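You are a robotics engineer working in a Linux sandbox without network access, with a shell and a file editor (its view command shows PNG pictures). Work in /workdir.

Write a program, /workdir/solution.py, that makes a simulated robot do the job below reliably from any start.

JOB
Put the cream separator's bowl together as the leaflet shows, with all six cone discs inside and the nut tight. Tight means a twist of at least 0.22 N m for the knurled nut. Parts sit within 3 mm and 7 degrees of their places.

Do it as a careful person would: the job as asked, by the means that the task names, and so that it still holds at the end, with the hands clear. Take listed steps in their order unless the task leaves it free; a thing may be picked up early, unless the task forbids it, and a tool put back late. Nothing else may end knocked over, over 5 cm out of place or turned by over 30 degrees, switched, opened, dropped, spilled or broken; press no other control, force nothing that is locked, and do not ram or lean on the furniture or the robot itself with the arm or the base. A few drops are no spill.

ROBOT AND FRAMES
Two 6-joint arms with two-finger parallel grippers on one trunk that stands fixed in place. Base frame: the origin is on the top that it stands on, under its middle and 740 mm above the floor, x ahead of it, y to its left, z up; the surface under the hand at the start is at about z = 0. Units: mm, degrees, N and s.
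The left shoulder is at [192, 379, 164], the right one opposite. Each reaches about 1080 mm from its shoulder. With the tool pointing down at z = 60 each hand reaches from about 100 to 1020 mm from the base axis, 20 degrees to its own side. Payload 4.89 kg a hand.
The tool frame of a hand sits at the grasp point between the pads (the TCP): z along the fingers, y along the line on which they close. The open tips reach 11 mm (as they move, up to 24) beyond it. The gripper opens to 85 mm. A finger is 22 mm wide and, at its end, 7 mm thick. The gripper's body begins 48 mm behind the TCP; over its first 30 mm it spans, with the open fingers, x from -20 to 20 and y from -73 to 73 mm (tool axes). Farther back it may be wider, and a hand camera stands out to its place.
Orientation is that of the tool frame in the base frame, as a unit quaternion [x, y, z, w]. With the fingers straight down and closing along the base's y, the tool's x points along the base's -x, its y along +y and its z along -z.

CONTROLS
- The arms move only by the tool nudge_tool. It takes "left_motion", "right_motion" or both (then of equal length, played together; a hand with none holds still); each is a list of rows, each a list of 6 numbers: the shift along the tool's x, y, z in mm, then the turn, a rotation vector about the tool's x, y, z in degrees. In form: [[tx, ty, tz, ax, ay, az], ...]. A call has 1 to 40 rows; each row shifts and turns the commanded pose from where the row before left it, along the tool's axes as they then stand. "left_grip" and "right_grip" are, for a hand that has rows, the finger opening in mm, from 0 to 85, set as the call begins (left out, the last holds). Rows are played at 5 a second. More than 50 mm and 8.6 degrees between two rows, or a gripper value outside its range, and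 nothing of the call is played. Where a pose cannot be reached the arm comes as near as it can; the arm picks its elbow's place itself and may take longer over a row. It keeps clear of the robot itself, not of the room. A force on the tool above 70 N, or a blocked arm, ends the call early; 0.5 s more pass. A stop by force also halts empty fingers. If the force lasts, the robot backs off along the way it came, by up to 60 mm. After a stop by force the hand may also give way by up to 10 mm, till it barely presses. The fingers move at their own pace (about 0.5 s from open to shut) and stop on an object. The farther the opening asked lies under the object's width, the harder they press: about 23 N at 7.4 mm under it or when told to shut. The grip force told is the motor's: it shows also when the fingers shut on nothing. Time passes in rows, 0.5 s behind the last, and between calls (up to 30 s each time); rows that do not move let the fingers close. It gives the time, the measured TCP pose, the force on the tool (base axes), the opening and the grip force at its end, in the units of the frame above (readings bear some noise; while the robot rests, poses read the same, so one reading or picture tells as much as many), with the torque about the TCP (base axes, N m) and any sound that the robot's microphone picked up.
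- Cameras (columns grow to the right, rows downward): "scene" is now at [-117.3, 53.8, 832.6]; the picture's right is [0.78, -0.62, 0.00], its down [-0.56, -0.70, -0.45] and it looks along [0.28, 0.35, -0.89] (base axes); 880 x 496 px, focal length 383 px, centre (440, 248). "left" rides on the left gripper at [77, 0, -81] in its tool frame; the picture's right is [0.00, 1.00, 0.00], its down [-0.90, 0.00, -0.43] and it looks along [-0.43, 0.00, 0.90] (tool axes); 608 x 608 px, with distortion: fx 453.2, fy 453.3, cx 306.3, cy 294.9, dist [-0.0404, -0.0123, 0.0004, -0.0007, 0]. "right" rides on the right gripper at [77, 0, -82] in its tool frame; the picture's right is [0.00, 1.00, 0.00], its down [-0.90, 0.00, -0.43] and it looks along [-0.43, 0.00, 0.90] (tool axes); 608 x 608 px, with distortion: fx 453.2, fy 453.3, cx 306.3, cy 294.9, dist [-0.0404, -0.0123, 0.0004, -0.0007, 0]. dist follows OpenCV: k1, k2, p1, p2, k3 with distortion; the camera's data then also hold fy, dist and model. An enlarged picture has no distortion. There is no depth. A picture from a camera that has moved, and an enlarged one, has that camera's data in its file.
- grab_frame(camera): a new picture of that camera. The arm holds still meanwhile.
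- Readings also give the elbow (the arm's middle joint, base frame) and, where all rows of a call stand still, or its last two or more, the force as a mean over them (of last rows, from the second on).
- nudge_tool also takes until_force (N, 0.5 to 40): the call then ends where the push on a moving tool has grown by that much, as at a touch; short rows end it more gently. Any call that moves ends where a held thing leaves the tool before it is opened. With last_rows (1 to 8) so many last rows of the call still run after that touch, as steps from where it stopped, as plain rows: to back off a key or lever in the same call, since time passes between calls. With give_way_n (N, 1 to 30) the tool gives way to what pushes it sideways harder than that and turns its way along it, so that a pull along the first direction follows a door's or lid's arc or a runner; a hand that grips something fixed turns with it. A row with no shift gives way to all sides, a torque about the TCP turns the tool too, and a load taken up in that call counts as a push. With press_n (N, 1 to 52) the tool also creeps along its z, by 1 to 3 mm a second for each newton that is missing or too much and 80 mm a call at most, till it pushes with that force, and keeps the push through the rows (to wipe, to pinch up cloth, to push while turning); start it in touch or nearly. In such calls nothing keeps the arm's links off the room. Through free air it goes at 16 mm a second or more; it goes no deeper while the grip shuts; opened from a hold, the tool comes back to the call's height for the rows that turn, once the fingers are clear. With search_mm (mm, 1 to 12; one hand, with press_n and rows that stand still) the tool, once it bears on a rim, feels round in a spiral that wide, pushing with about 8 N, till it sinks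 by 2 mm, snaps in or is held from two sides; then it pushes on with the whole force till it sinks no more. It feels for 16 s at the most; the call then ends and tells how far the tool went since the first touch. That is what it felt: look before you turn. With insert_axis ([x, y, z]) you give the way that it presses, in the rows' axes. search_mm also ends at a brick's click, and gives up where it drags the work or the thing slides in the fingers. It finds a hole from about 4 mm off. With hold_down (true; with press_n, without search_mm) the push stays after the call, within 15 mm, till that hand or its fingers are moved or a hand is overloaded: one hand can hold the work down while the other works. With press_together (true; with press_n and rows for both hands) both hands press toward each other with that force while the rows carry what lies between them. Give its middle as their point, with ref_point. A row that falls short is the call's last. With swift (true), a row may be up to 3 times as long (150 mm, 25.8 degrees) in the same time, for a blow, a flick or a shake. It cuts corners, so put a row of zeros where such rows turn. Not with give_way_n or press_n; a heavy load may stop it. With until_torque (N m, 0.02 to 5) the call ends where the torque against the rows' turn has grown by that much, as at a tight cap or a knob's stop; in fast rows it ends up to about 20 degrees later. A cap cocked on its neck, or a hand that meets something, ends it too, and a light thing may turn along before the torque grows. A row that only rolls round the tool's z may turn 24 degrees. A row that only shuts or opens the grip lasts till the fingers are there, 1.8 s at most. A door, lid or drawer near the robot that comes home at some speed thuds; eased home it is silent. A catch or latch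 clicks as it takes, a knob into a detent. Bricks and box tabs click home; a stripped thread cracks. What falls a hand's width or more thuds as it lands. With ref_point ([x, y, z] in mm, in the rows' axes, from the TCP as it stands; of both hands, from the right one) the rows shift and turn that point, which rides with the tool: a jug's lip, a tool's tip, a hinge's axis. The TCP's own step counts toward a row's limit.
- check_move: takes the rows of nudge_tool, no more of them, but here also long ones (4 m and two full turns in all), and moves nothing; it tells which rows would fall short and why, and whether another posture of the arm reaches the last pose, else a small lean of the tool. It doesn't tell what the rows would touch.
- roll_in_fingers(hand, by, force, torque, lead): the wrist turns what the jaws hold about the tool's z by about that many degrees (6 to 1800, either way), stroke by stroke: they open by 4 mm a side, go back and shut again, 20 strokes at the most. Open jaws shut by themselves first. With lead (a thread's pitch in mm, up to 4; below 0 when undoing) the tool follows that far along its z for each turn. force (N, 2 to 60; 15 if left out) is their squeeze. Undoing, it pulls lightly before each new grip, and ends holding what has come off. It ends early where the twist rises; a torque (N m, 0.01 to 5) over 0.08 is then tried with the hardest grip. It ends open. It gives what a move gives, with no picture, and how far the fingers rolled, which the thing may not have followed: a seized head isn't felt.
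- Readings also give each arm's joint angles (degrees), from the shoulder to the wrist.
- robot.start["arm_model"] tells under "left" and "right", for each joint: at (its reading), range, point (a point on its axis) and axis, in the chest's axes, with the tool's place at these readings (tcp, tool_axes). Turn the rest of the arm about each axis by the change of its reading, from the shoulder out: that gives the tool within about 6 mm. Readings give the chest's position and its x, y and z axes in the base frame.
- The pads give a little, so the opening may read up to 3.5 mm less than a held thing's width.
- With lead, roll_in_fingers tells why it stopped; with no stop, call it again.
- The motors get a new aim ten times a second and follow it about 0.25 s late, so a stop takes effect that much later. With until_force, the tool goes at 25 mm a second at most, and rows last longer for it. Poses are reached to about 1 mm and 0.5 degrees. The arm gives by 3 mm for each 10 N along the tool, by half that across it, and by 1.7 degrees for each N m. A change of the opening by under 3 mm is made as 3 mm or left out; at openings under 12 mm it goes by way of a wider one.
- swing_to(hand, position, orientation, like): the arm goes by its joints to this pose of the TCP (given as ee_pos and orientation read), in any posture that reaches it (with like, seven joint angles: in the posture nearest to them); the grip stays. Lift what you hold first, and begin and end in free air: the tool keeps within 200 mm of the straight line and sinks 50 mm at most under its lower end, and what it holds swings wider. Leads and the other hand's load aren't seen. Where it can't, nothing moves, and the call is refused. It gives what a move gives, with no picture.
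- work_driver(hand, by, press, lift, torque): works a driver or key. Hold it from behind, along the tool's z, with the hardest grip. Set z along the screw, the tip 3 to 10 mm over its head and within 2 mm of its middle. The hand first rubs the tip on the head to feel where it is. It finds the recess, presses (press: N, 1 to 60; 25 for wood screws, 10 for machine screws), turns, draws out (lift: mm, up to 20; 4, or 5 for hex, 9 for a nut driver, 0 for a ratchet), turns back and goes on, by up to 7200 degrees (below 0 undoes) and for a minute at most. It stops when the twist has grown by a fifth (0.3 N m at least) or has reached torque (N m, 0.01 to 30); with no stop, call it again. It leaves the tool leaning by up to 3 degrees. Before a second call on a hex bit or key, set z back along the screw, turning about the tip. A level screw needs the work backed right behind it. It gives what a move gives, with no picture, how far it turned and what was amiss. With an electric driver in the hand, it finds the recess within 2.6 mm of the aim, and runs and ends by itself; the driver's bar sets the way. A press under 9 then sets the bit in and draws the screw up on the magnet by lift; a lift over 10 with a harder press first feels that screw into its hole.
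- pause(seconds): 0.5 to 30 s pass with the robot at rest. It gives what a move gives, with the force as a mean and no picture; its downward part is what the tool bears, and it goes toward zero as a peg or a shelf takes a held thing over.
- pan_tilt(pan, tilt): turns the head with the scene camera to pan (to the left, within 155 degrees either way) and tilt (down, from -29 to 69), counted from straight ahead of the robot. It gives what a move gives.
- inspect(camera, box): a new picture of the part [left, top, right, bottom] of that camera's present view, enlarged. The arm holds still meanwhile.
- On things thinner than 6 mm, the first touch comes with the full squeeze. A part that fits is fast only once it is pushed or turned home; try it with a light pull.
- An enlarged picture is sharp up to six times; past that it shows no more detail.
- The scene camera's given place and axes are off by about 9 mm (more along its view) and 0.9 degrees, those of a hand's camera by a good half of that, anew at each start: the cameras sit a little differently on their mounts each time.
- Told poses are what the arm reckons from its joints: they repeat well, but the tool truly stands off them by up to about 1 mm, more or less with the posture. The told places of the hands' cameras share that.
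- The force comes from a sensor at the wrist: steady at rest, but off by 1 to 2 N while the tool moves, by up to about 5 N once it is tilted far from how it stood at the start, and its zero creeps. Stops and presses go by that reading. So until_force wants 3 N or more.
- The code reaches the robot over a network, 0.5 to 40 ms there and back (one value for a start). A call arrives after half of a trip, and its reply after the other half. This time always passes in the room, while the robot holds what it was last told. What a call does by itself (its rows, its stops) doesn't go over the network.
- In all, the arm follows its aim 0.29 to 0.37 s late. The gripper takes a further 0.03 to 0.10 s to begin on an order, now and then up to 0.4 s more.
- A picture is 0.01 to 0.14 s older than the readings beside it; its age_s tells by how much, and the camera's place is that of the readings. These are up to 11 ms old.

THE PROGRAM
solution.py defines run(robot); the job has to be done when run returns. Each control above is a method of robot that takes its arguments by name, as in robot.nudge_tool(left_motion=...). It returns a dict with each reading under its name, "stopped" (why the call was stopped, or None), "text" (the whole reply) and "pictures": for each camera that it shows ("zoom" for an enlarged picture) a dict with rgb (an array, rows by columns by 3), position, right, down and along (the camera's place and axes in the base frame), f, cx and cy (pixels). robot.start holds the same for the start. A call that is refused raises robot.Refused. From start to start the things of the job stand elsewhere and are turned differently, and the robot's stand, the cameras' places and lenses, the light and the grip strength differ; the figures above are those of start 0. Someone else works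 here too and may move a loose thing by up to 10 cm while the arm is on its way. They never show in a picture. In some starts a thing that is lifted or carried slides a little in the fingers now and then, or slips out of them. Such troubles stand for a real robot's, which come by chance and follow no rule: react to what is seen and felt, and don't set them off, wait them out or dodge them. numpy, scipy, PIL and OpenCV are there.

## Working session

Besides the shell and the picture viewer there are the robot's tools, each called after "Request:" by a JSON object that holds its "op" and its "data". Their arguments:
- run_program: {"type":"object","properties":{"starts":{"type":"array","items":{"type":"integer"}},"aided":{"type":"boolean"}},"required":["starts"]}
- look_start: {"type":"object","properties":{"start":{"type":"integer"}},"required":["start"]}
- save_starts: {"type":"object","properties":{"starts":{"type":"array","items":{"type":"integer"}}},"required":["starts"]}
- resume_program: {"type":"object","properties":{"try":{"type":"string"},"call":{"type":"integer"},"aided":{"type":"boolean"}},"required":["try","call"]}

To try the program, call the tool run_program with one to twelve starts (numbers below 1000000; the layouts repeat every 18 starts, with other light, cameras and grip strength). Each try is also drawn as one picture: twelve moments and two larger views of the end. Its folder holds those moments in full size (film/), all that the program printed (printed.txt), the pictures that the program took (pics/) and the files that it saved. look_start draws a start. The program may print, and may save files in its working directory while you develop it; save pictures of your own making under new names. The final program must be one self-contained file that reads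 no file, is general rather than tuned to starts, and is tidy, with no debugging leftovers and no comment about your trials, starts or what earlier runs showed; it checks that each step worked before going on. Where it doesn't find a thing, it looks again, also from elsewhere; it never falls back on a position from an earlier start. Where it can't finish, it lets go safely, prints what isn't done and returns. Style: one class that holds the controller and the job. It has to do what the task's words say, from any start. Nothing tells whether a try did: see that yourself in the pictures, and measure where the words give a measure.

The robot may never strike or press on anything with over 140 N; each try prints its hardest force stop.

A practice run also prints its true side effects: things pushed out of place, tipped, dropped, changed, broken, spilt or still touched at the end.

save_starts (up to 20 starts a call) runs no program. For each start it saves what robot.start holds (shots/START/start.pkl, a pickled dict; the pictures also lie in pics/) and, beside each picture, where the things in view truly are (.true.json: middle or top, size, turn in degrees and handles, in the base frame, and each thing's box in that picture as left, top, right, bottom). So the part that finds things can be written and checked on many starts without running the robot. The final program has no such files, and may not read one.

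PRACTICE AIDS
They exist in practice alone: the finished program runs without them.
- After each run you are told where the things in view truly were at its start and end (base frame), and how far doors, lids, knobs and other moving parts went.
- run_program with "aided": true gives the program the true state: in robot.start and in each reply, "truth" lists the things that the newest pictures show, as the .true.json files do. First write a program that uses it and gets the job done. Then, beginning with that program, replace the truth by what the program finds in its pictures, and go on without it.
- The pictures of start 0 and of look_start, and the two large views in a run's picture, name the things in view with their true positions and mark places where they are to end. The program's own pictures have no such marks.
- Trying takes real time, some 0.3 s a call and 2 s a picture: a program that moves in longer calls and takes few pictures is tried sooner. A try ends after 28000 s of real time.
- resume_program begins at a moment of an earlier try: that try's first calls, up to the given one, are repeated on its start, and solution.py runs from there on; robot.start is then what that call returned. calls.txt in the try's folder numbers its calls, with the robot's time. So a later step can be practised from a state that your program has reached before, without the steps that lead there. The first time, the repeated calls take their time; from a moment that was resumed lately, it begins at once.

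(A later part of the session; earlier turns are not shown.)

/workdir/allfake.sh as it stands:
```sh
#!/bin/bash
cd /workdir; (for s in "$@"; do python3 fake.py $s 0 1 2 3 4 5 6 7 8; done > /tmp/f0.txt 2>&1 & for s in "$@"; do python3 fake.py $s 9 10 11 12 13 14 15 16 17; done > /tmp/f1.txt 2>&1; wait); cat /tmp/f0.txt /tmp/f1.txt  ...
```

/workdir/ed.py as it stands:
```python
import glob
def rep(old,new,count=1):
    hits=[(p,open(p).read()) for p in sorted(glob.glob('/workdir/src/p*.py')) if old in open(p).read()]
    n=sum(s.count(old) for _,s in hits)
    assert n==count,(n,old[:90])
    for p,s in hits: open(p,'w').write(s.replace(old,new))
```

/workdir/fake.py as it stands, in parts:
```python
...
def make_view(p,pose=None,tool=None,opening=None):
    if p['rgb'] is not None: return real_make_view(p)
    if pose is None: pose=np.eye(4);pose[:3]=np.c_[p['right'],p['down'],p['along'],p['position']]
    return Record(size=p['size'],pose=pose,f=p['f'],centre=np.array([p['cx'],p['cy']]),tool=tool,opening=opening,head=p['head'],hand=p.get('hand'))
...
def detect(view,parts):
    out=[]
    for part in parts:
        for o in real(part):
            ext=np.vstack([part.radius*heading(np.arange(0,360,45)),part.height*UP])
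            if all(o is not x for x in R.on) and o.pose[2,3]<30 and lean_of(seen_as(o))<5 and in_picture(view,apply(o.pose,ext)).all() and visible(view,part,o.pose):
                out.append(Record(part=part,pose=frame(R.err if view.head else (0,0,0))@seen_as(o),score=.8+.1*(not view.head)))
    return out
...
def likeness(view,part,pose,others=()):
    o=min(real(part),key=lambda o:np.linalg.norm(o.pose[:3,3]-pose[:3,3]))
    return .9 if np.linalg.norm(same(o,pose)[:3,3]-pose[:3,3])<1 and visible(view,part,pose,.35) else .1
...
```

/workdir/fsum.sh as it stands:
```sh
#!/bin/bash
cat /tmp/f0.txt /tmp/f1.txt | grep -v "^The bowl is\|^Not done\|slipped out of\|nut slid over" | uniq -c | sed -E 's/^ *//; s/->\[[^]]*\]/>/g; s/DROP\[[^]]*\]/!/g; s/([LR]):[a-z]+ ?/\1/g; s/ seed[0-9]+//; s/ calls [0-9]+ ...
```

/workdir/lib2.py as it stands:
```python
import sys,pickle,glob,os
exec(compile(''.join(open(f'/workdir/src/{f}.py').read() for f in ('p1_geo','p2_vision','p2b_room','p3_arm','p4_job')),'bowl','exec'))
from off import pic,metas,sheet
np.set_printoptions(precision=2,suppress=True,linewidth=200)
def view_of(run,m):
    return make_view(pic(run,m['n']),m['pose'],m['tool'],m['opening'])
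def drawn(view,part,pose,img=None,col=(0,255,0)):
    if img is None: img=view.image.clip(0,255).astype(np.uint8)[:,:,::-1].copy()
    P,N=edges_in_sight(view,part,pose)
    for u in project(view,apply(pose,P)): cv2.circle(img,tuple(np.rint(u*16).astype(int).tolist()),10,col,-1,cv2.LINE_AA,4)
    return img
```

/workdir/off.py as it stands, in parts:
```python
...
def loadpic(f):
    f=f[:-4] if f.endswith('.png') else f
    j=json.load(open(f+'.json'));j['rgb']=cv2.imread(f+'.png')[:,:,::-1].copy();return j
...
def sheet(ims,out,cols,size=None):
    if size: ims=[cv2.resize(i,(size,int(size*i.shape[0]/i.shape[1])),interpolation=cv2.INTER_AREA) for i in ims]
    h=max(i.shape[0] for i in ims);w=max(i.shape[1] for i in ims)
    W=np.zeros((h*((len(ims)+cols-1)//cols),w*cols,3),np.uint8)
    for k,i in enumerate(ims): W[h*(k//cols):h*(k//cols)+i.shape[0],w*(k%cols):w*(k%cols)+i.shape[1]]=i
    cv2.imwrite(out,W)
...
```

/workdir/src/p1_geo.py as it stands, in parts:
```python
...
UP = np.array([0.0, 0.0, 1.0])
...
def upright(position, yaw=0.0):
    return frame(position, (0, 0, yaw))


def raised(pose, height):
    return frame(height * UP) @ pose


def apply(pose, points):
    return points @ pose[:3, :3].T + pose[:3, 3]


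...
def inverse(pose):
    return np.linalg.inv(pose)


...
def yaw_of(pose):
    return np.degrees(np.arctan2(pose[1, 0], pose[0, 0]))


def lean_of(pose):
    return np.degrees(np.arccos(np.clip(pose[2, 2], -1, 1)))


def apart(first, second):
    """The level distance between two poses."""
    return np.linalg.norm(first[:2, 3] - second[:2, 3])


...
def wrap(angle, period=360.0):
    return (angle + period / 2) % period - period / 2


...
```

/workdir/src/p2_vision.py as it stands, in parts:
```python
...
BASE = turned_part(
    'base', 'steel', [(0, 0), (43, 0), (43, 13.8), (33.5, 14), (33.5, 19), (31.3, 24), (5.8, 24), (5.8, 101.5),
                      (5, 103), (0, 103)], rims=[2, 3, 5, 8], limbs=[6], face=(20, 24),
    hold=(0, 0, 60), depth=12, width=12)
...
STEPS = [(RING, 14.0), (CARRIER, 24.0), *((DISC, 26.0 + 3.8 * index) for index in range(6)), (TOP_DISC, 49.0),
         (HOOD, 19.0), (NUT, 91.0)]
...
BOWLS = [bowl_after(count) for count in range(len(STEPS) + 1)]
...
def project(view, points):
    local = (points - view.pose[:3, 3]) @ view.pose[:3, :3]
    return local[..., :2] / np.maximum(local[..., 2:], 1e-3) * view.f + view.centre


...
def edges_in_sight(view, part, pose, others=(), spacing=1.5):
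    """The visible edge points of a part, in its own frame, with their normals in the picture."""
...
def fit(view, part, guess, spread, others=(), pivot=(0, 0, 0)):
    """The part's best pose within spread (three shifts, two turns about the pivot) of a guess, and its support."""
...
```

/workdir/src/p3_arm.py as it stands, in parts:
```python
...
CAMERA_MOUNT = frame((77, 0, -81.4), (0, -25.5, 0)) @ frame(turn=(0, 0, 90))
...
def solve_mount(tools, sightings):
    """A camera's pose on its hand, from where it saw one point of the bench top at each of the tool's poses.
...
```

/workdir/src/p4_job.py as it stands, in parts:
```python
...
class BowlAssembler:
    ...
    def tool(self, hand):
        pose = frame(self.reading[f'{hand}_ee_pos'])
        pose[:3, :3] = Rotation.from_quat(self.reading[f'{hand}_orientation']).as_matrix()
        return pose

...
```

```bash
cd /workdir && timeout 560 ./allfake.sh 5 > /dev/null; ./fsum.sh; cat build.sh; ./build.sh final; awk 'length>120' solution.py | wc -l; python3 -m pyflakes solution.py 2>&1 | head; wc -l solution.py
```

```text
2 Step 1: the base is nowhere to be seen.
1 == L0 done 11 sim 643 cpu 32 ? ? ? ? ? ? ? ? ? ? ? ? ? ? ? ? ? ? ? ? ? ? ? ? LLLLLLLLLLL>0 L['hood[ 52. 127.]>@1', 'nut[170.  46.]>@8']
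1 == L1 done 11 sim 416 cpu 11 ? LLLLLLLLLLL[]
1 == L2 done 11 sim 407 cpu 12 ? RRRRRRRRRRR['hood[ 323. -244.]>@1', 'top disc[169. -68.]>@7']
1 Step 7: the base is no longer where it was seen.
1 == L3 done 11 sim 475 cpu 13 ? ? RRRRRRLLLLL['top disc[ 179. -138.]>@3', 'base[238. 136.]>@6']
1 == L4 done 11 sim 541 cpu 55 ? ? ? ? ? R>0 RLLLLLLLLLL>0 R['disc carrier[352. 157.]>@0', 'nut[297. 205.]>@0']
1 == L5 done 11 sim 470 cpu 18 ? ? ? ? ? RRRRLLLLRRR[]
1 == L6 done 11 sim 476 cpu 36 ? ? ? LRRRLLLLRRR>0 R['hood[186.  17.]>@3', 'nut[  6. 177.]>@4']
1 == L7 done 11 sim 484 cpu 19 ? ? RRRRLLLLRRL['top disc[115. 169.]>@3', 'nut[20. 88.]>@3']
1 == L8 done 11 sim 480 cpu 19 ? ? R>0 RRRRLLLLRRR['top disc[-26. 193.]>@1']
1 == L9 done 11 sim 466 cpu 23 ? RRRRLLLLRRR['nut[101.  49.]>@4']
1 Step 11: the views of the base do not agree.
1 == L10 done 11 sim 496 cpu 15 ? RRRRRRRRRRR>0 LL['nut[ 282. -205.]>@9', 'base[273.  19.]>@10']
1 == L11 done 11 sim 429 cpu 13 RRRRLLLLLLR['nut[164. 225.]>@8']
1 == L12 done 11 sim 437 cpu 31 RRRRLLLLLLR['nut[ 10. 250.]>@3']
1 Step 5: the base is no longer where it was seen.
1 Step 7: the base is no longer where it was seen.
1 == L13 done 11 sim 465 cpu 13 ? RRRRRRLLLLL['base[171. 162.]>@4', 'base[224. 134.]>@6']
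1 == L14 done 11 sim 442 cpu 31 ? RRRRLLLLRRR[]
1 == L15 done 11 sim 426 cpu 16 ? LLLLLLLLLRR['top disc[264. -12.]>@0']
5 Step 1: the base is nowhere to be seen.
1 == L16 done 11 sim 881 cpu 65 ? ? ? ? ? ? ? ? ? ? ? ? ? ? ? ? ? ? ? ? ? ? ? ? ? ? ? ? ? ? ? ? ? ? ? ? ? ? ? ? ? ? ? ? ? ? ? ? ? ? ? L>0 RRRRLLLLLLR['base[232. 420.]>@0', 'nut[ 15. 278.]>@0']
1 Step 6: the base is no longer where it was seen.
1 Step 11: the fingers missed the nut.
1 Step 11: the base is no longer where it was seen.
1 == L17 done 11 sim 528 cpu 30 ? ? RRR>0 RRRL>0 RRRRRR>0 R['base[220. 220.]>@5', 'base[154. 220.]>@10']
#!/bin/bash
# build.sh final -> solution.py is the finished program ; build.sh debug -> solution.py wraps it for aided runs
cd /workdir; cat src/p1_geo.py src/p2_vision.py src/p2b_room.py src/p3_arm.py src/p4_job.py > bowl.py
if [ "$1" = final ]; then cp bowl.py solution.py; else cat bowl.py debug.py > solution.py; fi
python3 -m py_compile solution.py
0
python3.13: No module named pyflakes
1882 solution.py
```

```bash
cd /workdir && python3 - <<'EOF'
from ed import rep
rep('''np.interp(depth, (320, 500, 620), (1, 0.55, 0))''','''np.interp(depth + 30 * min(self.troubles, 4), (320, 500, 620), (1, 0.55, 0))''')
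rep('''        and how well that shows each cell. While the tall spindle's place is unknown, the arm whose shoulder may sweep
        over it stays still."""''','''        and how well that shows each cell; after trouble it goes closer. While the tall spindle's place is unknown, the
        arm whose shoulder may sweep over it stays still."""''')
EOF
./build.sh final; awk 'length>120' solution.py | wc -l; (timeout 250 python3 fake.py 5 0 2>&1 | cut -c1-200 &) ; timeout 250 python3 fake.py 5 16 2>&1 | cut -c1-200; cp -r src old/src_036
```

```text
0
Step 1: the base is nowhere to be seen.
The bowl is together and the nut is tight.
== L0 seed5 done 11 sim 547 calls 316 cpu 20 ? ? ? ? ? ? ? ? ? ? ? ? ? ? L:seal L:disc L:cone L:cone L:cone L:cone L:cone L:cone L:top L:hood L:nut ['hood[ 52. 127.]->[-25. 113.]@5']
Step 1: the base is nowhere to be seen.
Step 1: the base is nowhere to be seen.
Step 1: the base is nowhere to be seen.
Step 1: the base is nowhere to be seen.
Step 1: the base is nowhere to be seen.
Step 1: the base is nowhere to be seen.
Step 1: the base is nowhere to be seen.
Step 1: the base is nowhere to be seen.
Step 1: the base is nowhere to be seen.
The bowl is together and the nut is tight.
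== L16 seed5 done 11 sim 1145 calls 570 cpu 108 ? ? ? ? ? ? ? ? ? ? ? ? ? ? ? ? ? ? ? ? ? ? ? ? ? ? ? ? ? ? ? ? ? ? ? ? ? ? ? ? ? ? ? ? ? ? ? ? ? ? ? ? ? ? ? ? ? ? ? ? ? ? ? ? ? ? ? ? ? ? ? ? ? ? ? ? 
```

Request:
{"op": "run_program", "data": {"starts": [400,413,404,412,398,406,411,396]}}

```text
start 400: the program ran to its end; ended at 776 s after 310 calls; force stops 0; side effects: none; picture: runs/040_start400/film.png
truly, at the start (base frame, mm): separator bowl base middle [140.0, 316.0, 52.0], turned 85.0 degrees; cone disc middle [345.0, 382.0, 36.0], turned -135.0 degrees; cone disc middle [413.0, 450.0, 36.0], turned -124.0 degrees; cone disc middle [481.0, 518.0, 36.0], turned -113.0 degrees; cone disc middle [413.0, 314.0, 36.0], turned -102.0 degrees; cone disc middle [481.0, 382.0, 36.0], turned -91.0 degrees; cone disc middle [549.0, 450.0, 36.0], turned -80.0 degrees; disc carrier middle [352.0, 157.0, 25.0], turned -45.0 degrees; top disc middle [129.0, 10.0, 17.0], turned 152.0 degrees; sealing ring middle [247.0, 118.0, 17.0], turned -133.0 degrees; bowl hood middle [81.0, 112.0, 36.0], turned 111.0 degrees; knurled nut middle [297.0, 205.0, 8.0], turned 75.0 degrees; leaflet middle [554.0, 81.0, 133.0], turned -125.0 degrees
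truly, at the end (base frame, mm): separator bowl base middle [143.0, -81.0, 52.0], turned -130.0 degrees; cone disc middle [143.0, -81.0, 39.0], turned -154.0 degrees; cone disc middle [143.0, -81.0, 51.0], turned 86.0 degrees; cone disc middle [143.0, -81.0, 55.0], turned 146.0 degrees; cone disc middle [143.0, -81.0, 35.0], turned -154.0 degrees; cone disc middle [143.0, -81.0, 43.0], turned 26.0 degrees; cone disc middle [143.0, -81.0, 47.0], turned -153.0 degrees; disc carrier middle [143.0, -81.0, 49.0], turned -35.0 degrees; top disc middle [143.0, -81.0, 66.0], turned -139.0 degrees; sealing ring middle [142.0, -80.0, 16.0], turned -132.0 degrees; bowl hood middle [143.0, -80.0, 55.0], turned 151.0 degrees; knurled nut middle [143.0, -81.0, 98.0], turned -146.0 degrees; leaflet middle [554.0, 81.0, 133.0], turned -125.0 degrees
The bowl is together and the nut is tight.

start 413: the program ran to its end; ended at 597 s after 306 calls; force stops 0; side effects: none; picture: runs/040_start413/film.png
truly, at the start (base frame, mm): separator bowl base middle [157.0, 283.0, 52.0], turned -150.0 degrees; cone disc middle [310.0, 346.0, 36.0], turned -135.0 degrees; cone disc middle [378.0, 414.0, 36.0], turned -124.0 degrees; cone disc middle [445.0, 482.0, 36.0], turned -113.0 degrees; cone disc middle [378.0, 279.0, 36.0], turned -102.0 degrees; cone disc middle [445.0, 346.0, 36.0], turned -91.0 degrees; cone disc middle [513.0, 414.0, 36.0], turned -80.0 degrees; disc carrier middle [248.0, 217.0, 25.0], turned 96.0 degrees; top disc middle [101.0, 137.0, 17.0], turned 13.0 degrees; sealing ring middle [212.0, 85.0, 17.0], turned -135.0 degrees; bowl hood middle [131.0, -62.0, 36.0], turned -134.0 degrees; knurled nut middle [-26.0, 105.0, 8.0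], turned -128.0 degrees; leaflet middle [442.0, -26.0, 133.0], turned -140.0 degrees
truly, at the end (base frame, mm): separator bowl base middle [221.0, 218.0, 52.0], turned 141.0 degrees; cone disc middle [221.0, 218.0, 39.0], turned -159.0 degrees; cone disc middle [221.0, 218.0, 51.0], turned -159.0 degrees; cone disc middle [221.0, 218.0, 55.0], turned -160.0 degrees; cone disc middle [221.0, 218.0, 35.0], turned -100.0 degrees; cone disc middle [221.0, 218.0, 43.0], turned -159.0 degrees; cone disc middle [221.0, 218.0, 47.0], turned -99.0 degrees; disc carrier middle [221.0, 218.0, 49.0], turned 21.0 degrees; top disc middle [220.0, 218.0, 66.0], turned -146.0 degrees; sealing ring middle [221.0, 219.0, 16.0], turned 111.0 degrees; bowl hood middle [220.0, 218.0, 55.0], turned -143.0 degrees; knurled nut middle [221.0, 218.0, 98.0], turned -172.0 degrees; leaflet middle [442.0, -26.0, 133.0], turned -140.0 degrees
The bowl is together and the nut is tight.

start 404: the simulator could not run this start; take another

start 412: the program ran to its end; ended at 747 s after 315 calls; force stops 0; side effects: none; picture: runs/040_start412/film.png
truly, at the start (base frame, mm): separator bowl base middle [232.0, 420.0, 52.0], turned -168.0 degrees; cone disc middle [345.0, 382.0, 36.0], turned -135.0 degrees; cone disc middle [413.0, 450.0, 36.0], turned -124.0 degrees; cone disc middle [481.0, 518.0, 36.0], turned -113.0 degrees; cone disc middle [413.0, 314.0, 36.0], turned -102.0 degrees; cone disc middle [481.0, 382.0, 36.0], turned -91.0 degrees; cone disc middle [549.0, 450.0, 36.0], turned -80.0 degrees; disc carrier middle [152.0, 313.0, 25.0], turned -86.0 degrees; top disc middle [289.0, 287.0, 17.0], turned -103.0 degrees; sealing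 ring middle [247.0, 120.0, 17.0], turned -135.0 degrees; bowl hood middle [181.0, -74.0, 36.0], turned -51.0 degrees; knurled nut middle [15.0, 278.0, 8.0], turned 152.0 degrees; leaflet middle [520.0, 85.0, 133.0], turned -129.0 degrees
truly, at the end (base frame, mm): separator bowl base middle [121.0, 180.0, 52.0], turned 173.0 degrees; cone disc middle [120.0, 180.0, 35.0], turned 116.0 degrees; cone disc middle [120.0, 180.0, 47.0], turned 57.0 degrees; cone disc middle [120.0, 180.0, 43.0], turned -124.0 degrees; cone disc middle [120.0, 180.0, 39.0], turned -124.0 degrees; cone disc middle [120.0, 179.0, 51.0], turned -63.0 degrees; cone disc middle [120.0, 179.0, 55.0], turned 176.0 degrees; top disc middle [120.0, 179.0, 66.0], turned -136.0 degrees; sealing ring middle [121.0, 181.0, 16.0], turned 22.0 degrees; bowl hood middle [121.0, 180.0, 55.0], turned -171.0 degrees; knurled nut middle [121.0, 180.0, 98.0], turned 16.0 degrees; leaflet middle [520.0, 85.0, 133.0], turned -129.0 degrees
The bowl is together and the nut is tight.

start 398: the program ran to its end; ended at 538 s after 277 calls; force stops 0; side effects: none; picture: runs/040_start398/film.png
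truly, at the start (base frame, mm): separator bowl base middle [108.0, 95.0, 52.0], turned 65.0 degrees; cone disc middle [224.0, 164.0, 36.0], turned -90.0 degrees; cone disc middle [224.0, 260.0, 36.0], turned -79.0 degrees; cone disc middle [224.0, 356.0, 36.0], turned -68.0 degrees; cone disc middle [320.0, 164.0, 36.0], turned -57.0 degrees; cone disc middle [320.0, 260.0, 36.0], turned -46.0 degrees; cone disc middle [320.0, 356.0, 36.0], turned -35.0 degrees; disc carrier middle [343.0, 71.0, 25.0], turned 173.0 degrees; top disc middle [169.0, -68.0, 17.0], turned 176.0 degrees; sealing ring middle [340.0, -90.0, 17.0], turned -90.0 degrees; bowl hood middle [323.0, -244.0, 36.0], turned -3.0 degrees; knurled nut middle [226.0, 63.0, 8.0], turned -47.0 degrees; leaflet middle [588.0, 76.0, 133.0], turned -77.0 degrees
truly, at the end (base frame, mm): separator bowl base middle [109.0, 96.0, 52.0], turned 53.0 degrees; cone disc middle [108.0, 96.0, 43.0], turned 63.0 degrees; cone disc middle [108.0, 96.0, 55.0], turned -117.0 degrees; cone disc middle [108.0, 96.0, 47.0], turned -57.0 degrees; cone disc middle [109.0, 96.0, 51.0], turned -117.0 degrees; sealing ring middle [109.0, 97.0, 16.0], turned 157.0 degrees; bowl hood middle [109.0, 96.0, 55.0], turned 30.0 degrees; knurled nut middle [109.0, 96.0, 98.0], turned 19.0 degrees
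The bowl is together and the nut is tight.

start 406: the program ran to its end; ended at 688 s after 284 calls; force stops 0; side effects: none; picture: runs/040_start406/film.png
truly, at the start (base frame, mm): separator bowl base middle [273.0, 19.0, 52.0], turned 5.0 degrees; cone disc middle [224.0, 164.0, 36.0], turned -90.0 degrees; cone disc middle [224.0, 260.0, 36.0], turned -79.0 degrees; cone disc middle [320.0, 164.0, 36.0], turned -57.0 degrees; cone disc middle [320.0, 260.0, 36.0], turned -46.0 degrees; cone disc middle [320.0, 356.0, 36.0], turned -35.0 degrees; disc carrier middle [184.0, -111.0, 25.0], turned 48.0 degrees; top disc middle [139.0, 38.0, 17.0], turned -113.0 degrees; sealing ring middle [340.0, -90.0, 17.0], turned -90.0 degrees; bowl hood middle [372.0, -333.0, 36.0], turned 42.0 degrees; knurled nut middle [282.0, -205.0, 8.0], turned 55.0 degrees; leaflet middle [575.0, 122.0, 133.0], turned -76.0 degrees
truly, at the end (base frame, mm): 
Step 3: the cone disc is not on the spindle.
Step 3: the cone disc does not lie in its seat.
Step 3: the cone disc does not lie in its seat.
Step 3: the cone disc does not lie in its seat.
Step 3: the cone disc slipped out of the fingers.
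Step 3: the cone disc does not lie in its seat.
Step 3: the cone disc does not lie in its seat.
Step 3: the cone disc does not lie in its seat.
Step 3: the cone disc slipped out of the fingers.
Step 3: the cone disc does not lie in its seat.
Step 3: the cone disc does not lie in its seat.
Step 3: the cone disc slipped out of the fingers.
Not done: cone disc, cone disc, cone disc, cone disc, cone disc, cone disc, top disc, hood, nut

start 411: the program ran to its end; ended at 783 s after 355 calls; force stops 0; side effects: none; picture: runs/040_start411/film.png
truly, at the start (base frame, mm): separator bowl base middle [324.0, 227.0, 52.0], turned 154.0 degrees; cone disc middle [345.0, 382.0, 36.0], turned -135.0 degrees; cone disc middle [413.0, 450.0, 36.0], turned -124.0 degrees; cone disc middle [481.0, 518.0, 36.0], turned -113.0 degrees; cone disc middle [413.0, 314.0, 36.0], turned -102.0 degrees; cone disc middle [481.0, 382.0, 36.0], turned -91.0 degrees; cone disc middle [549.0, 450.0, 36.0], turned -80.0 degrees; disc carrier middle [466.0, 212.0, 25.0], turned -155.0 degrees; top disc middle [264.0, -12.0, 17.0], turned -166.0 degrees; sealing ring middle [247.0, 120.0, 17.0], turned -135.0 degrees; bowl hood middle [193.0, 296.0, 36.0], turned -179.0 degrees; knurled nut middle [122.0, 234.0, 8.0], turned -46.0 degrees; leaflet middle [579.0, 106.0, 133.0], turned -136.0 degrees
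truly, at the end (base frame, mm): separator bowl base middle [325.0, 228.0, 52.0], turned 103.0 degrees; cone disc middle [324.0, 228.0, 43.0], turned -157.0 degrees; cone disc middle [324.0, 228.0, 51.0], turned 144.0 degrees; cone disc middle [324.0, 228.0, 55.0], turned 144.0 degrees; cone disc middle [325.0, 228.0, 35.0], turned -36.0 degrees; cone disc middle [324.0, 228.0, 39.0], turned 145.0 degrees; cone disc middle [324.0, 228.0, 47.0], turned 144.0 degrees; sealing ring middle [325.0, 228.0, 16.0], turned -178.0 degrees; bowl hood middle [325.0, 228.0, 55.0], turned 160.0 degrees; knurled nut middle [325.0, 228.0, 98.0], turned 73.0 degrees; leaflet middle [579.0, 106.0, 133.0], turned -136.0 degrees
Step 2: neither hand can get at the disc carrier.
Step 2: neither hand can get at the disc carrier.
Step 2: the disc carrier slipped out of the fingers.
Step 9: the fingers shut on 0 mm, not on the top disc.
Step 9: the top disc is no longer where it was seen.
The bowl is together and the nut is tight.

start 396: the program ran to its end; ended at 749 s after 344 calls; force stops 0; side effects: none; picture: runs/040_start396/film.png
truly, at the start (base frame, mm): separator bowl base middle [309.0, 484.0, 52.0], turned 132.0 degrees; cone disc middle [345.0, 382.0, 36.0], turned -135.0 degrees; cone disc middle [413.0, 450.0, 36.0], turned -124.0 degrees; cone disc middle [481.0, 518.0, 36.0], turned -113.0 degrees; cone disc middle [413.0, 314.0, 36.0], turned -102.0 degrees; cone disc middle [481.0, 382.0, 36.0], turned -91.0 degrees; cone disc middle [549.0, 450.0, 36.0], turned -80.0 degrees; disc carrier middle [134.0, 245.0, 25.0], turned -168.0 degrees; top disc middle [259.0, 308.0, 17.0], turned 35.0 degrees; sealing ring middle [247.0, 120.0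, 17.0], turned -135.0 degrees; bowl hood middle [52.0, 127.0, 36.0], turned -164.0 degrees; knurled nut middle [170.0, 46.0, 8.0], turned -113.0 degrees; leaflet middle [534.0, 48.0, 133.0], turned -150.0 degrees
truly, at the end (base frame, mm): separator bowl base middle [310.0, 486.0, 52.0], turned 111.0 degrees; cone disc middle [310.0, 486.0, 43.0], turned -98.0 degrees; cone disc middle [310.0, 486.0, 39.0], turned -37.0 degrees; cone disc middle [310.0, 486.0, 55.0], turned -96.0 degrees; sealing ring middle [310.0, 486.0, 16.0], turned 158.0 degrees; bowl hood middle [309.0, 486.0, 55.0], turned -20.0 degrees; knurled nut middle [310.0, 486.0, 98.0], turned -171.0 degrees
Step 11: the nut slipped out of the fingers.
Step 11: the nut slid over the thread, as it does when it is upside down.
Step 11: the nut slipped out of the fingers.
The bowl is together and the nut is tight.
```

View /workdir/runs/040_start406/film.png

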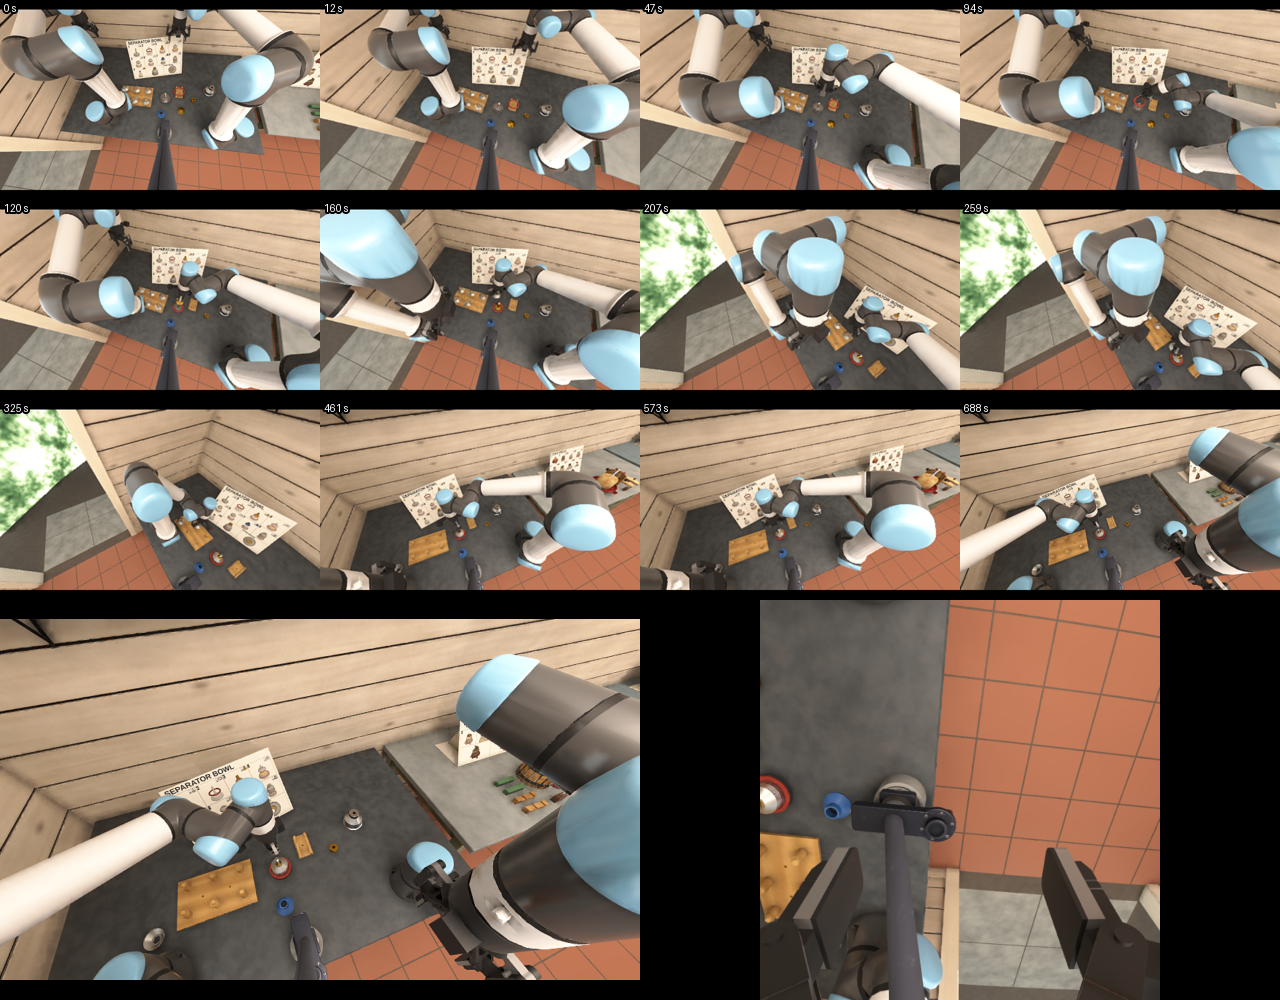

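```bash
cd /workdir; ls runs/040_start406 ; ls runs/040_start406/pics/*.png | wc -l; ls runs/040_start406/pics/*.png | sed 's/.*\///' | sort -n | tr '\n' ' '; sed -n 60,125p runs/040_start406/calls.txt | awk '{printf "%s:%s:%s ", $1,$2,substr($4,1,3)}'
```

```text
calls.txt
film
film.png
pics
printed.txt
solution.py
85
000_left.png 000_right.png 000_scene.png 002_scene.png 004_scene.png 006_scene.png 007_zoom.png 008_zoom.png 010_zoom.png 011_zoom.png 013_zoom.png 016_zoom.png 019_zoom.png 021_zoom.png 024_zoom.png 027_zoom.png 029_zoom.png 032_zoom.png 034_zoom.png 037_zoom.png 046_zoom.png 054_zoom.png 057_zoom.png 064_zoom.png 072_zoom.png 078_zoom.png 086_zoom.png 093_zoom.png 095_zoom.png 098_zoom.png 100_zoom.png 103_zoom.png 106_zoom.png 113_zoom.png 119_zoom.png 122_zoom.png 124_zoom.png 128_zoom.png 135_zoom.png 141_zoom.png 144_zoom.png 146_zoom.png 152_zoom.png 154_zoom.png 156_zoom.png 158_zoom.png 161_zoom.png 163_zoom.png 165_zoom.png 167_zoom.png 175_zoom.png 182_zoom.png 184_zoom.png 186_zoom.png 191_zoom.png 201_zoom.png 203_zoom.png 204_zoom.png 207_zoom.png 210_zoom.png 216_zoom.png 224_zoom.png 226_zoom.png 228_zoom.png 232_zoom.png 239_zoom.png 248_zoom.png 250_zoom.png 252_zoom.png 256_zoom.png 263_zoom.png 269_zoom.png 272_zoom.png 275_zoom.png 279_zoom.png 287_zoom.png 290_zoom.png 293_zoom.png 297_zoom.png 304_zoom.png 306_zoom.png 312_zoom.png 314_zoom.png 317_zoom.png 322_zoom.png 60:147.2:nud 61:147.2:ins 62:150.6:nud 63:153.1:nud 64:154.9:nud 65:156.9:nud 66:160.1:nud 67:160.1:ins 68:162.4:nud 69:166.4:nud 70:167.6:nud 71:169.0:nud 72:170.0:nud 73:170.0:ins 74:173.9:nud 75:173.9:ins 76:178.1:nud 77:178.1:ins 78:179.9:nud 79:180.1:ins 80:192.3:pan 81:192.3:ins 82:207.0:nud 83:207.0:ins 84:210.3:nud 85:212.8:nud 86:214.6:nud 87:216.6:nud 88:219.4:nud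 89:219.4:ins 90:221.4:nud 91:225.4:nud 92:226.6:nud 93:228.0:nud 94:229.0:nud 95:229.0:ins 96:232.4:nud 97:232.4:ins 98:235.9:nud 99:235.9:ins 100:237.7:nud 101:244.8:nud 102:244.8:ins 103:248.4:nud 104:250.9:nud 105:252.1:nud 106:254.1:nud 107:258.9:nud 108:258.9:ins 109:260.8:nud 110:264.8:nud 111:265.9:nud 112:267.3:nud 113:271.4:nud 114:271.4:ins 115:275.9:nud 116:275.9:ins 117:281.3:nud 118:281.3:ins 119:283.7:nud 120:291.0:nud 121:291.8:nud 122:297.4:nud 123:297.4:ins 124:299.1:nud 125:299.1:ins 
```

```bash
cd /workdir && python3 - <<'EOF'
from off import *
r='runs/040_start406/pics/'
ims=[]
for n in ('072','078','086','093','095','098','100','103','113','119','122','124'):
    im=cv2.imread(r+n+'_zoom.png');cv2.putText(im,n,(10,40),0,1.3,(0,255,0),3);ims.append(im)
sheet(ims,'tmp.png',4,size=420)
EOF
```

```text
(no output)
```

View /workdir/tmp.png

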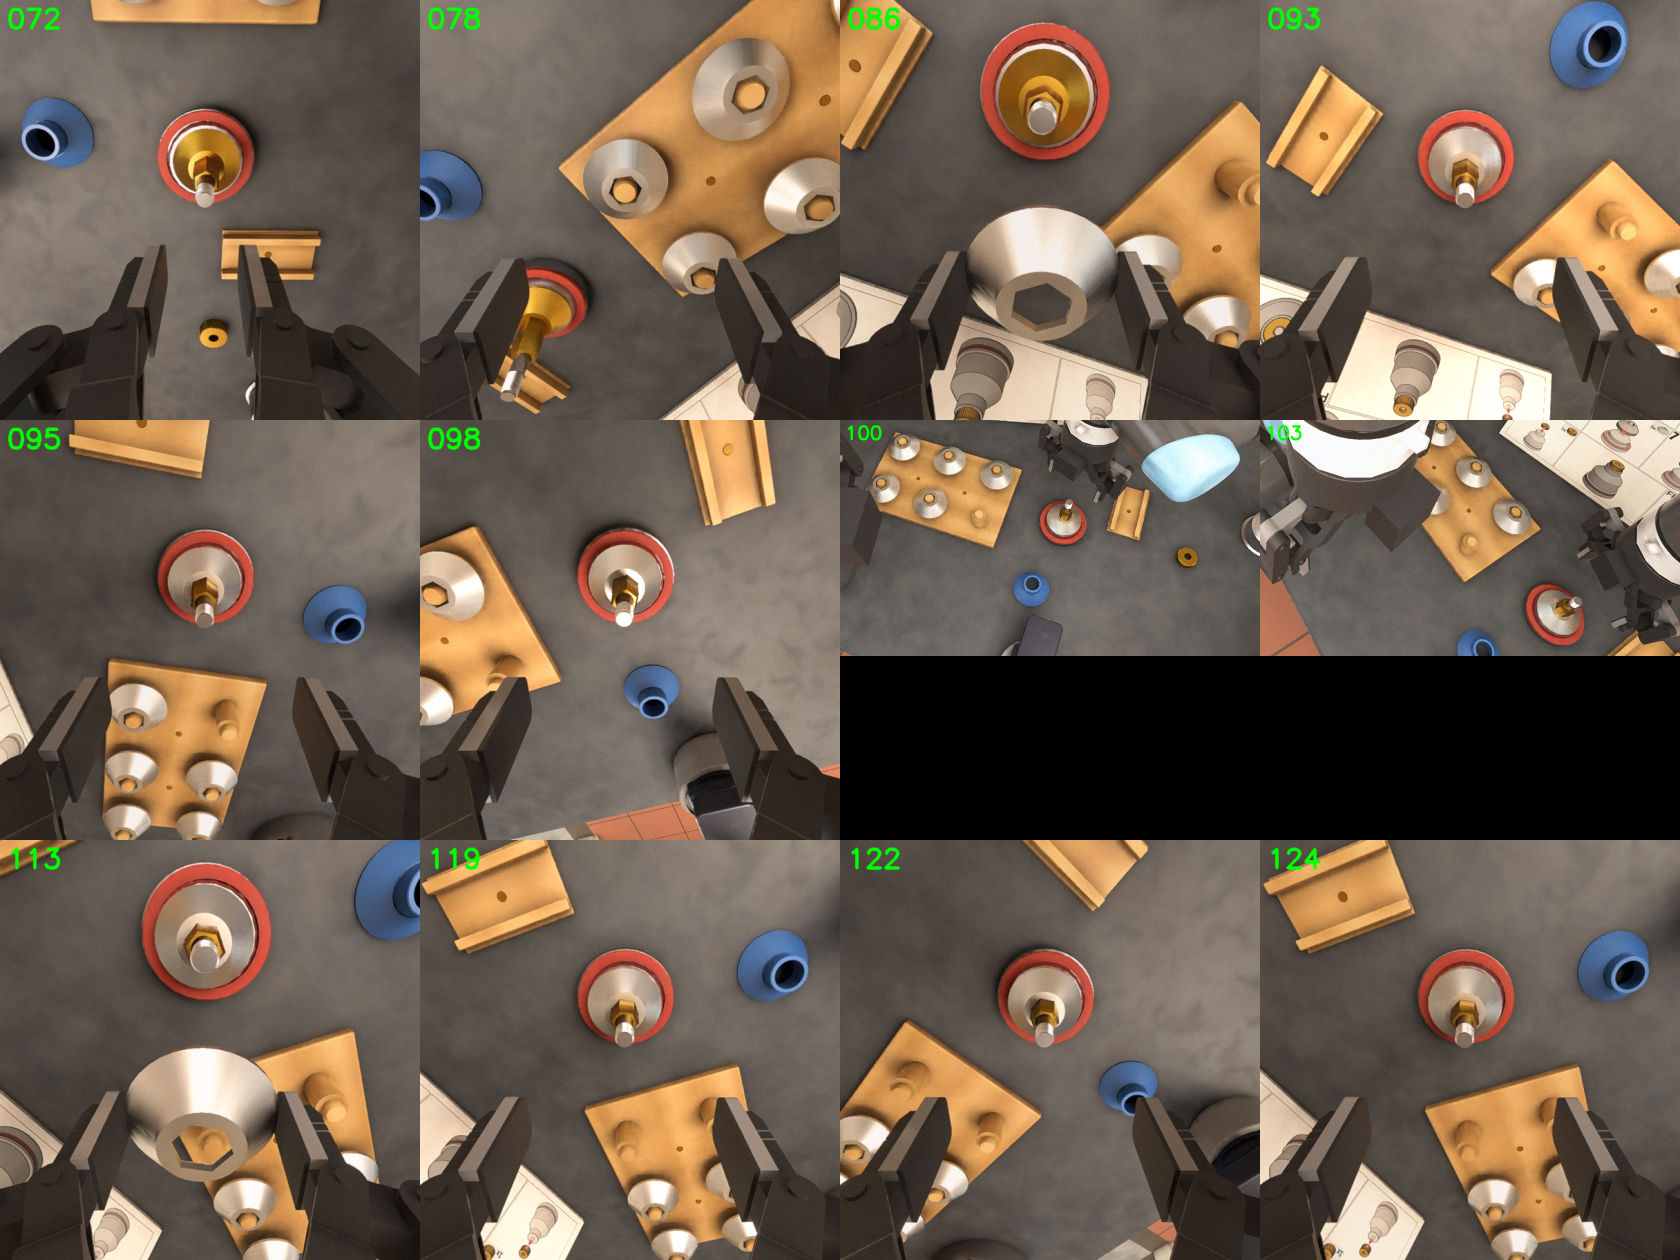

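```bash
cd /workdir && cat > t_seat406.py <<'EOF'
from lib2 import *
from off import loadpic
r='runs/040_start406/pics/'
def V(n,mount=CAMERA_MOUNT,opening=74):
    p=loadpic(r+n+'_zoom');cam=make_view(p).pose;tool=cam@inverse(CAMERA_MOUNT)
    return make_view(p,tool@mount,tool,opening)
def calib(ns,part,place):
    views=[V(n,opening=22) for n in ns]
    poses=[min(detect(v,[part]),key=lambda f:apart(f.pose,upright(place))).pose for v in views]
    mount=CAMERA_MOUNT
    for spread in ((8, 8, 18, 0, 0), (2, 2, 5, 0, 0)):
        s=[]
        for i,v in enumerate(views):
            pl=apply(v.tool@mount@inverse(v.pose),poses[i][:3,3]);v.pose=v.tool@mount
            poses[i]=fit(v,part,upright(pl,yaw_of(poses[i])),spread)[0];s.append(apply(inverse(v.pose),poses[i][:3,3]))
        mount,pl,err=solve_mount([v.tool for v in views],np.array(s))
    print('cal',pl,err);return mount
if __name__=='__main__':
    for n in ('016','019','021','024','027','029','032','034','037'):
        v=V(n);print(n,v.tool[:3,3],round(yaw_of(v.tool)))
EOF
python3 t_seat406.py
```

```text
016 [414.56 463.23 353.7 ] -9
019 [280.52  11.25 189.95] -150
021 [334.    17.3  170.58] 180
024 [277.04  16.98 260.35] 180
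027 [276.4   74.1  259.92] -90
029 [276.7   17.18 169.8 ] -90
032 [219.72  17.26 170.09] 0
034 [277.14  16.48 259.96] 0
037 [ 215.   -122.43  150.08] 0
```

```bash
cd /workdir && cat > t2.py <<'EOF'
from t_seat406 import *
mount=calib(('021','024','027','029','032','034'),BASE,(273,19,0))
ims=[]
bowl=upright((273,19,0),48)
for n,placed,done in (('072',2,1),('093',3,2),('095',3,2),('098',3,2),('119',3,2),('122',3,2)):
    v=V(n,mount)
    shapes=BOWLS[done:placed+1]
    poses=[fit(v,s,bowl,(25,25,0,0,0))[0] for s in shapes];sc=[likeness(v,s,p) for s,p in zip(shapes,poses)]
    bowl=poses[np.argmax(sc)]
    part,foot=STEPS[done];seat,others=raised(bowl,foot),[(BOWLS[done],bowl)]
    print(n,'bowl',bowl[:3,3],np.round(sc,2))
    res=[fit(v,part,raised(seat,rise),spread,others,pivot=part.height/2*UP) for rise,spread in ((0,(0,0,9,0,0)),(0,(2,2,6,6,6)),(14,(5,5,16,14,14)))]
    for p,s in res: print('   ',p[:3,3]-seat[:3,3],'lean %.1f yaw %.0f sup %.2f like %.2f'%(lean_of(p),wrap(yaw_of(p),60),s,likeness(v,part,p,others)))
    u=project(v,seat[:3,3]).astype(int);a=v.image.clip(0,255).astype(np.uint8)[:,:,::-1]
    k=4;crop=cv2.resize(a[u[1]-60:u[1]+80,u[0]-70:u[0]+70],None,fx=k,fy=k,interpolation=cv2.INTER_CUBIC)
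    P,_=edges_in_sight(v,part,res[1][0],others)
    for q in project(v,apply(res[1][0],P)): cv2.circle(crop,tuple(((q-u+[70,60]+.5)*k).astype(int).tolist()),1,(0,255,0),-1)
    ims.append(crop)
sheet(ims,'tmp.png',3)
EOF
python3 t2.py
```

```text
cal [273.1   20.29   0.  ] 0.1252677476188335
072 bowl [272.96  20.32   0.  ] [0.85 0.89]
    [0.   0.   0.03] lean 0.0 yaw -5 sup 0.56 like 0.80
    [ 0.49 -0.27 -0.99] lean 0.3 yaw 0 sup 0.94 like 0.82
    [1.05 0.54 3.67] lean 1.1 yaw 1 sup 0.77 like 0.82
093 bowl [272.8   20.14   0.  ] [0.78 0.87]
    [0.   0.   2.72] lean 0.0 yaw 4 sup 0.41 like 0.79
    [ 0.88 -0.17  0.53] lean 0.2 yaw 1 sup 0.91 like 0.81
    [ 0.88 -0.16  0.53] lean 0.2 yaw 1 sup 0.91 like 0.81
095 bowl [272.74  20.4    0.  ] [0.79 0.87]
    [ 0.    0.   -2.43] lean 0.0 yaw 8 sup 0.37 like 0.76
    [ 0.86 -1.24  3.26] lean 1.1 yaw 1 sup 0.77 like 0.79
    [ 0.85 -1.4   3.62] lean 1.2 yaw 1 sup 0.76 like 0.79
098 bowl [272.97  20.41   0.  ] [0.78 0.88]
    [ 0.    0.   -2.89] lean 0.0 yaw 7 sup 0.64 like 0.88
    [ 1.35 -0.37  0.87] lean 0.9 yaw 1 sup 0.96 like 0.88
    [ 1.3  -0.43  2.94] lean 1.0 yaw 2 sup 0.86 like 0.89
119 bowl [272.65  20.12   0.  ] [0.72 0.83]
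    [0.   0.   5.18] lean 0.0 yaw 3 sup 0.41 like 0.80
    [ 0.71 -0.01  4.17] lean 0.3 yaw -0 sup 0.85 like 0.79
    [ 0.71 -0.01  4.17] lean 0.3 yaw -0 sup 0.85 like 0.79
122 bowl [272.72  20.2    0.  ] [0.76 0.87]
    [0.  0.  3.2] lean 0.0 yaw 1 sup 0.44 like 0.88
    [0.69 0.31 3.6 ] lean 0.4 yaw -0 sup 0.86 like 0.88
    [0.69 0.28 3.65] lean 0.3 yaw -0 sup 0.87 like 0.88
```

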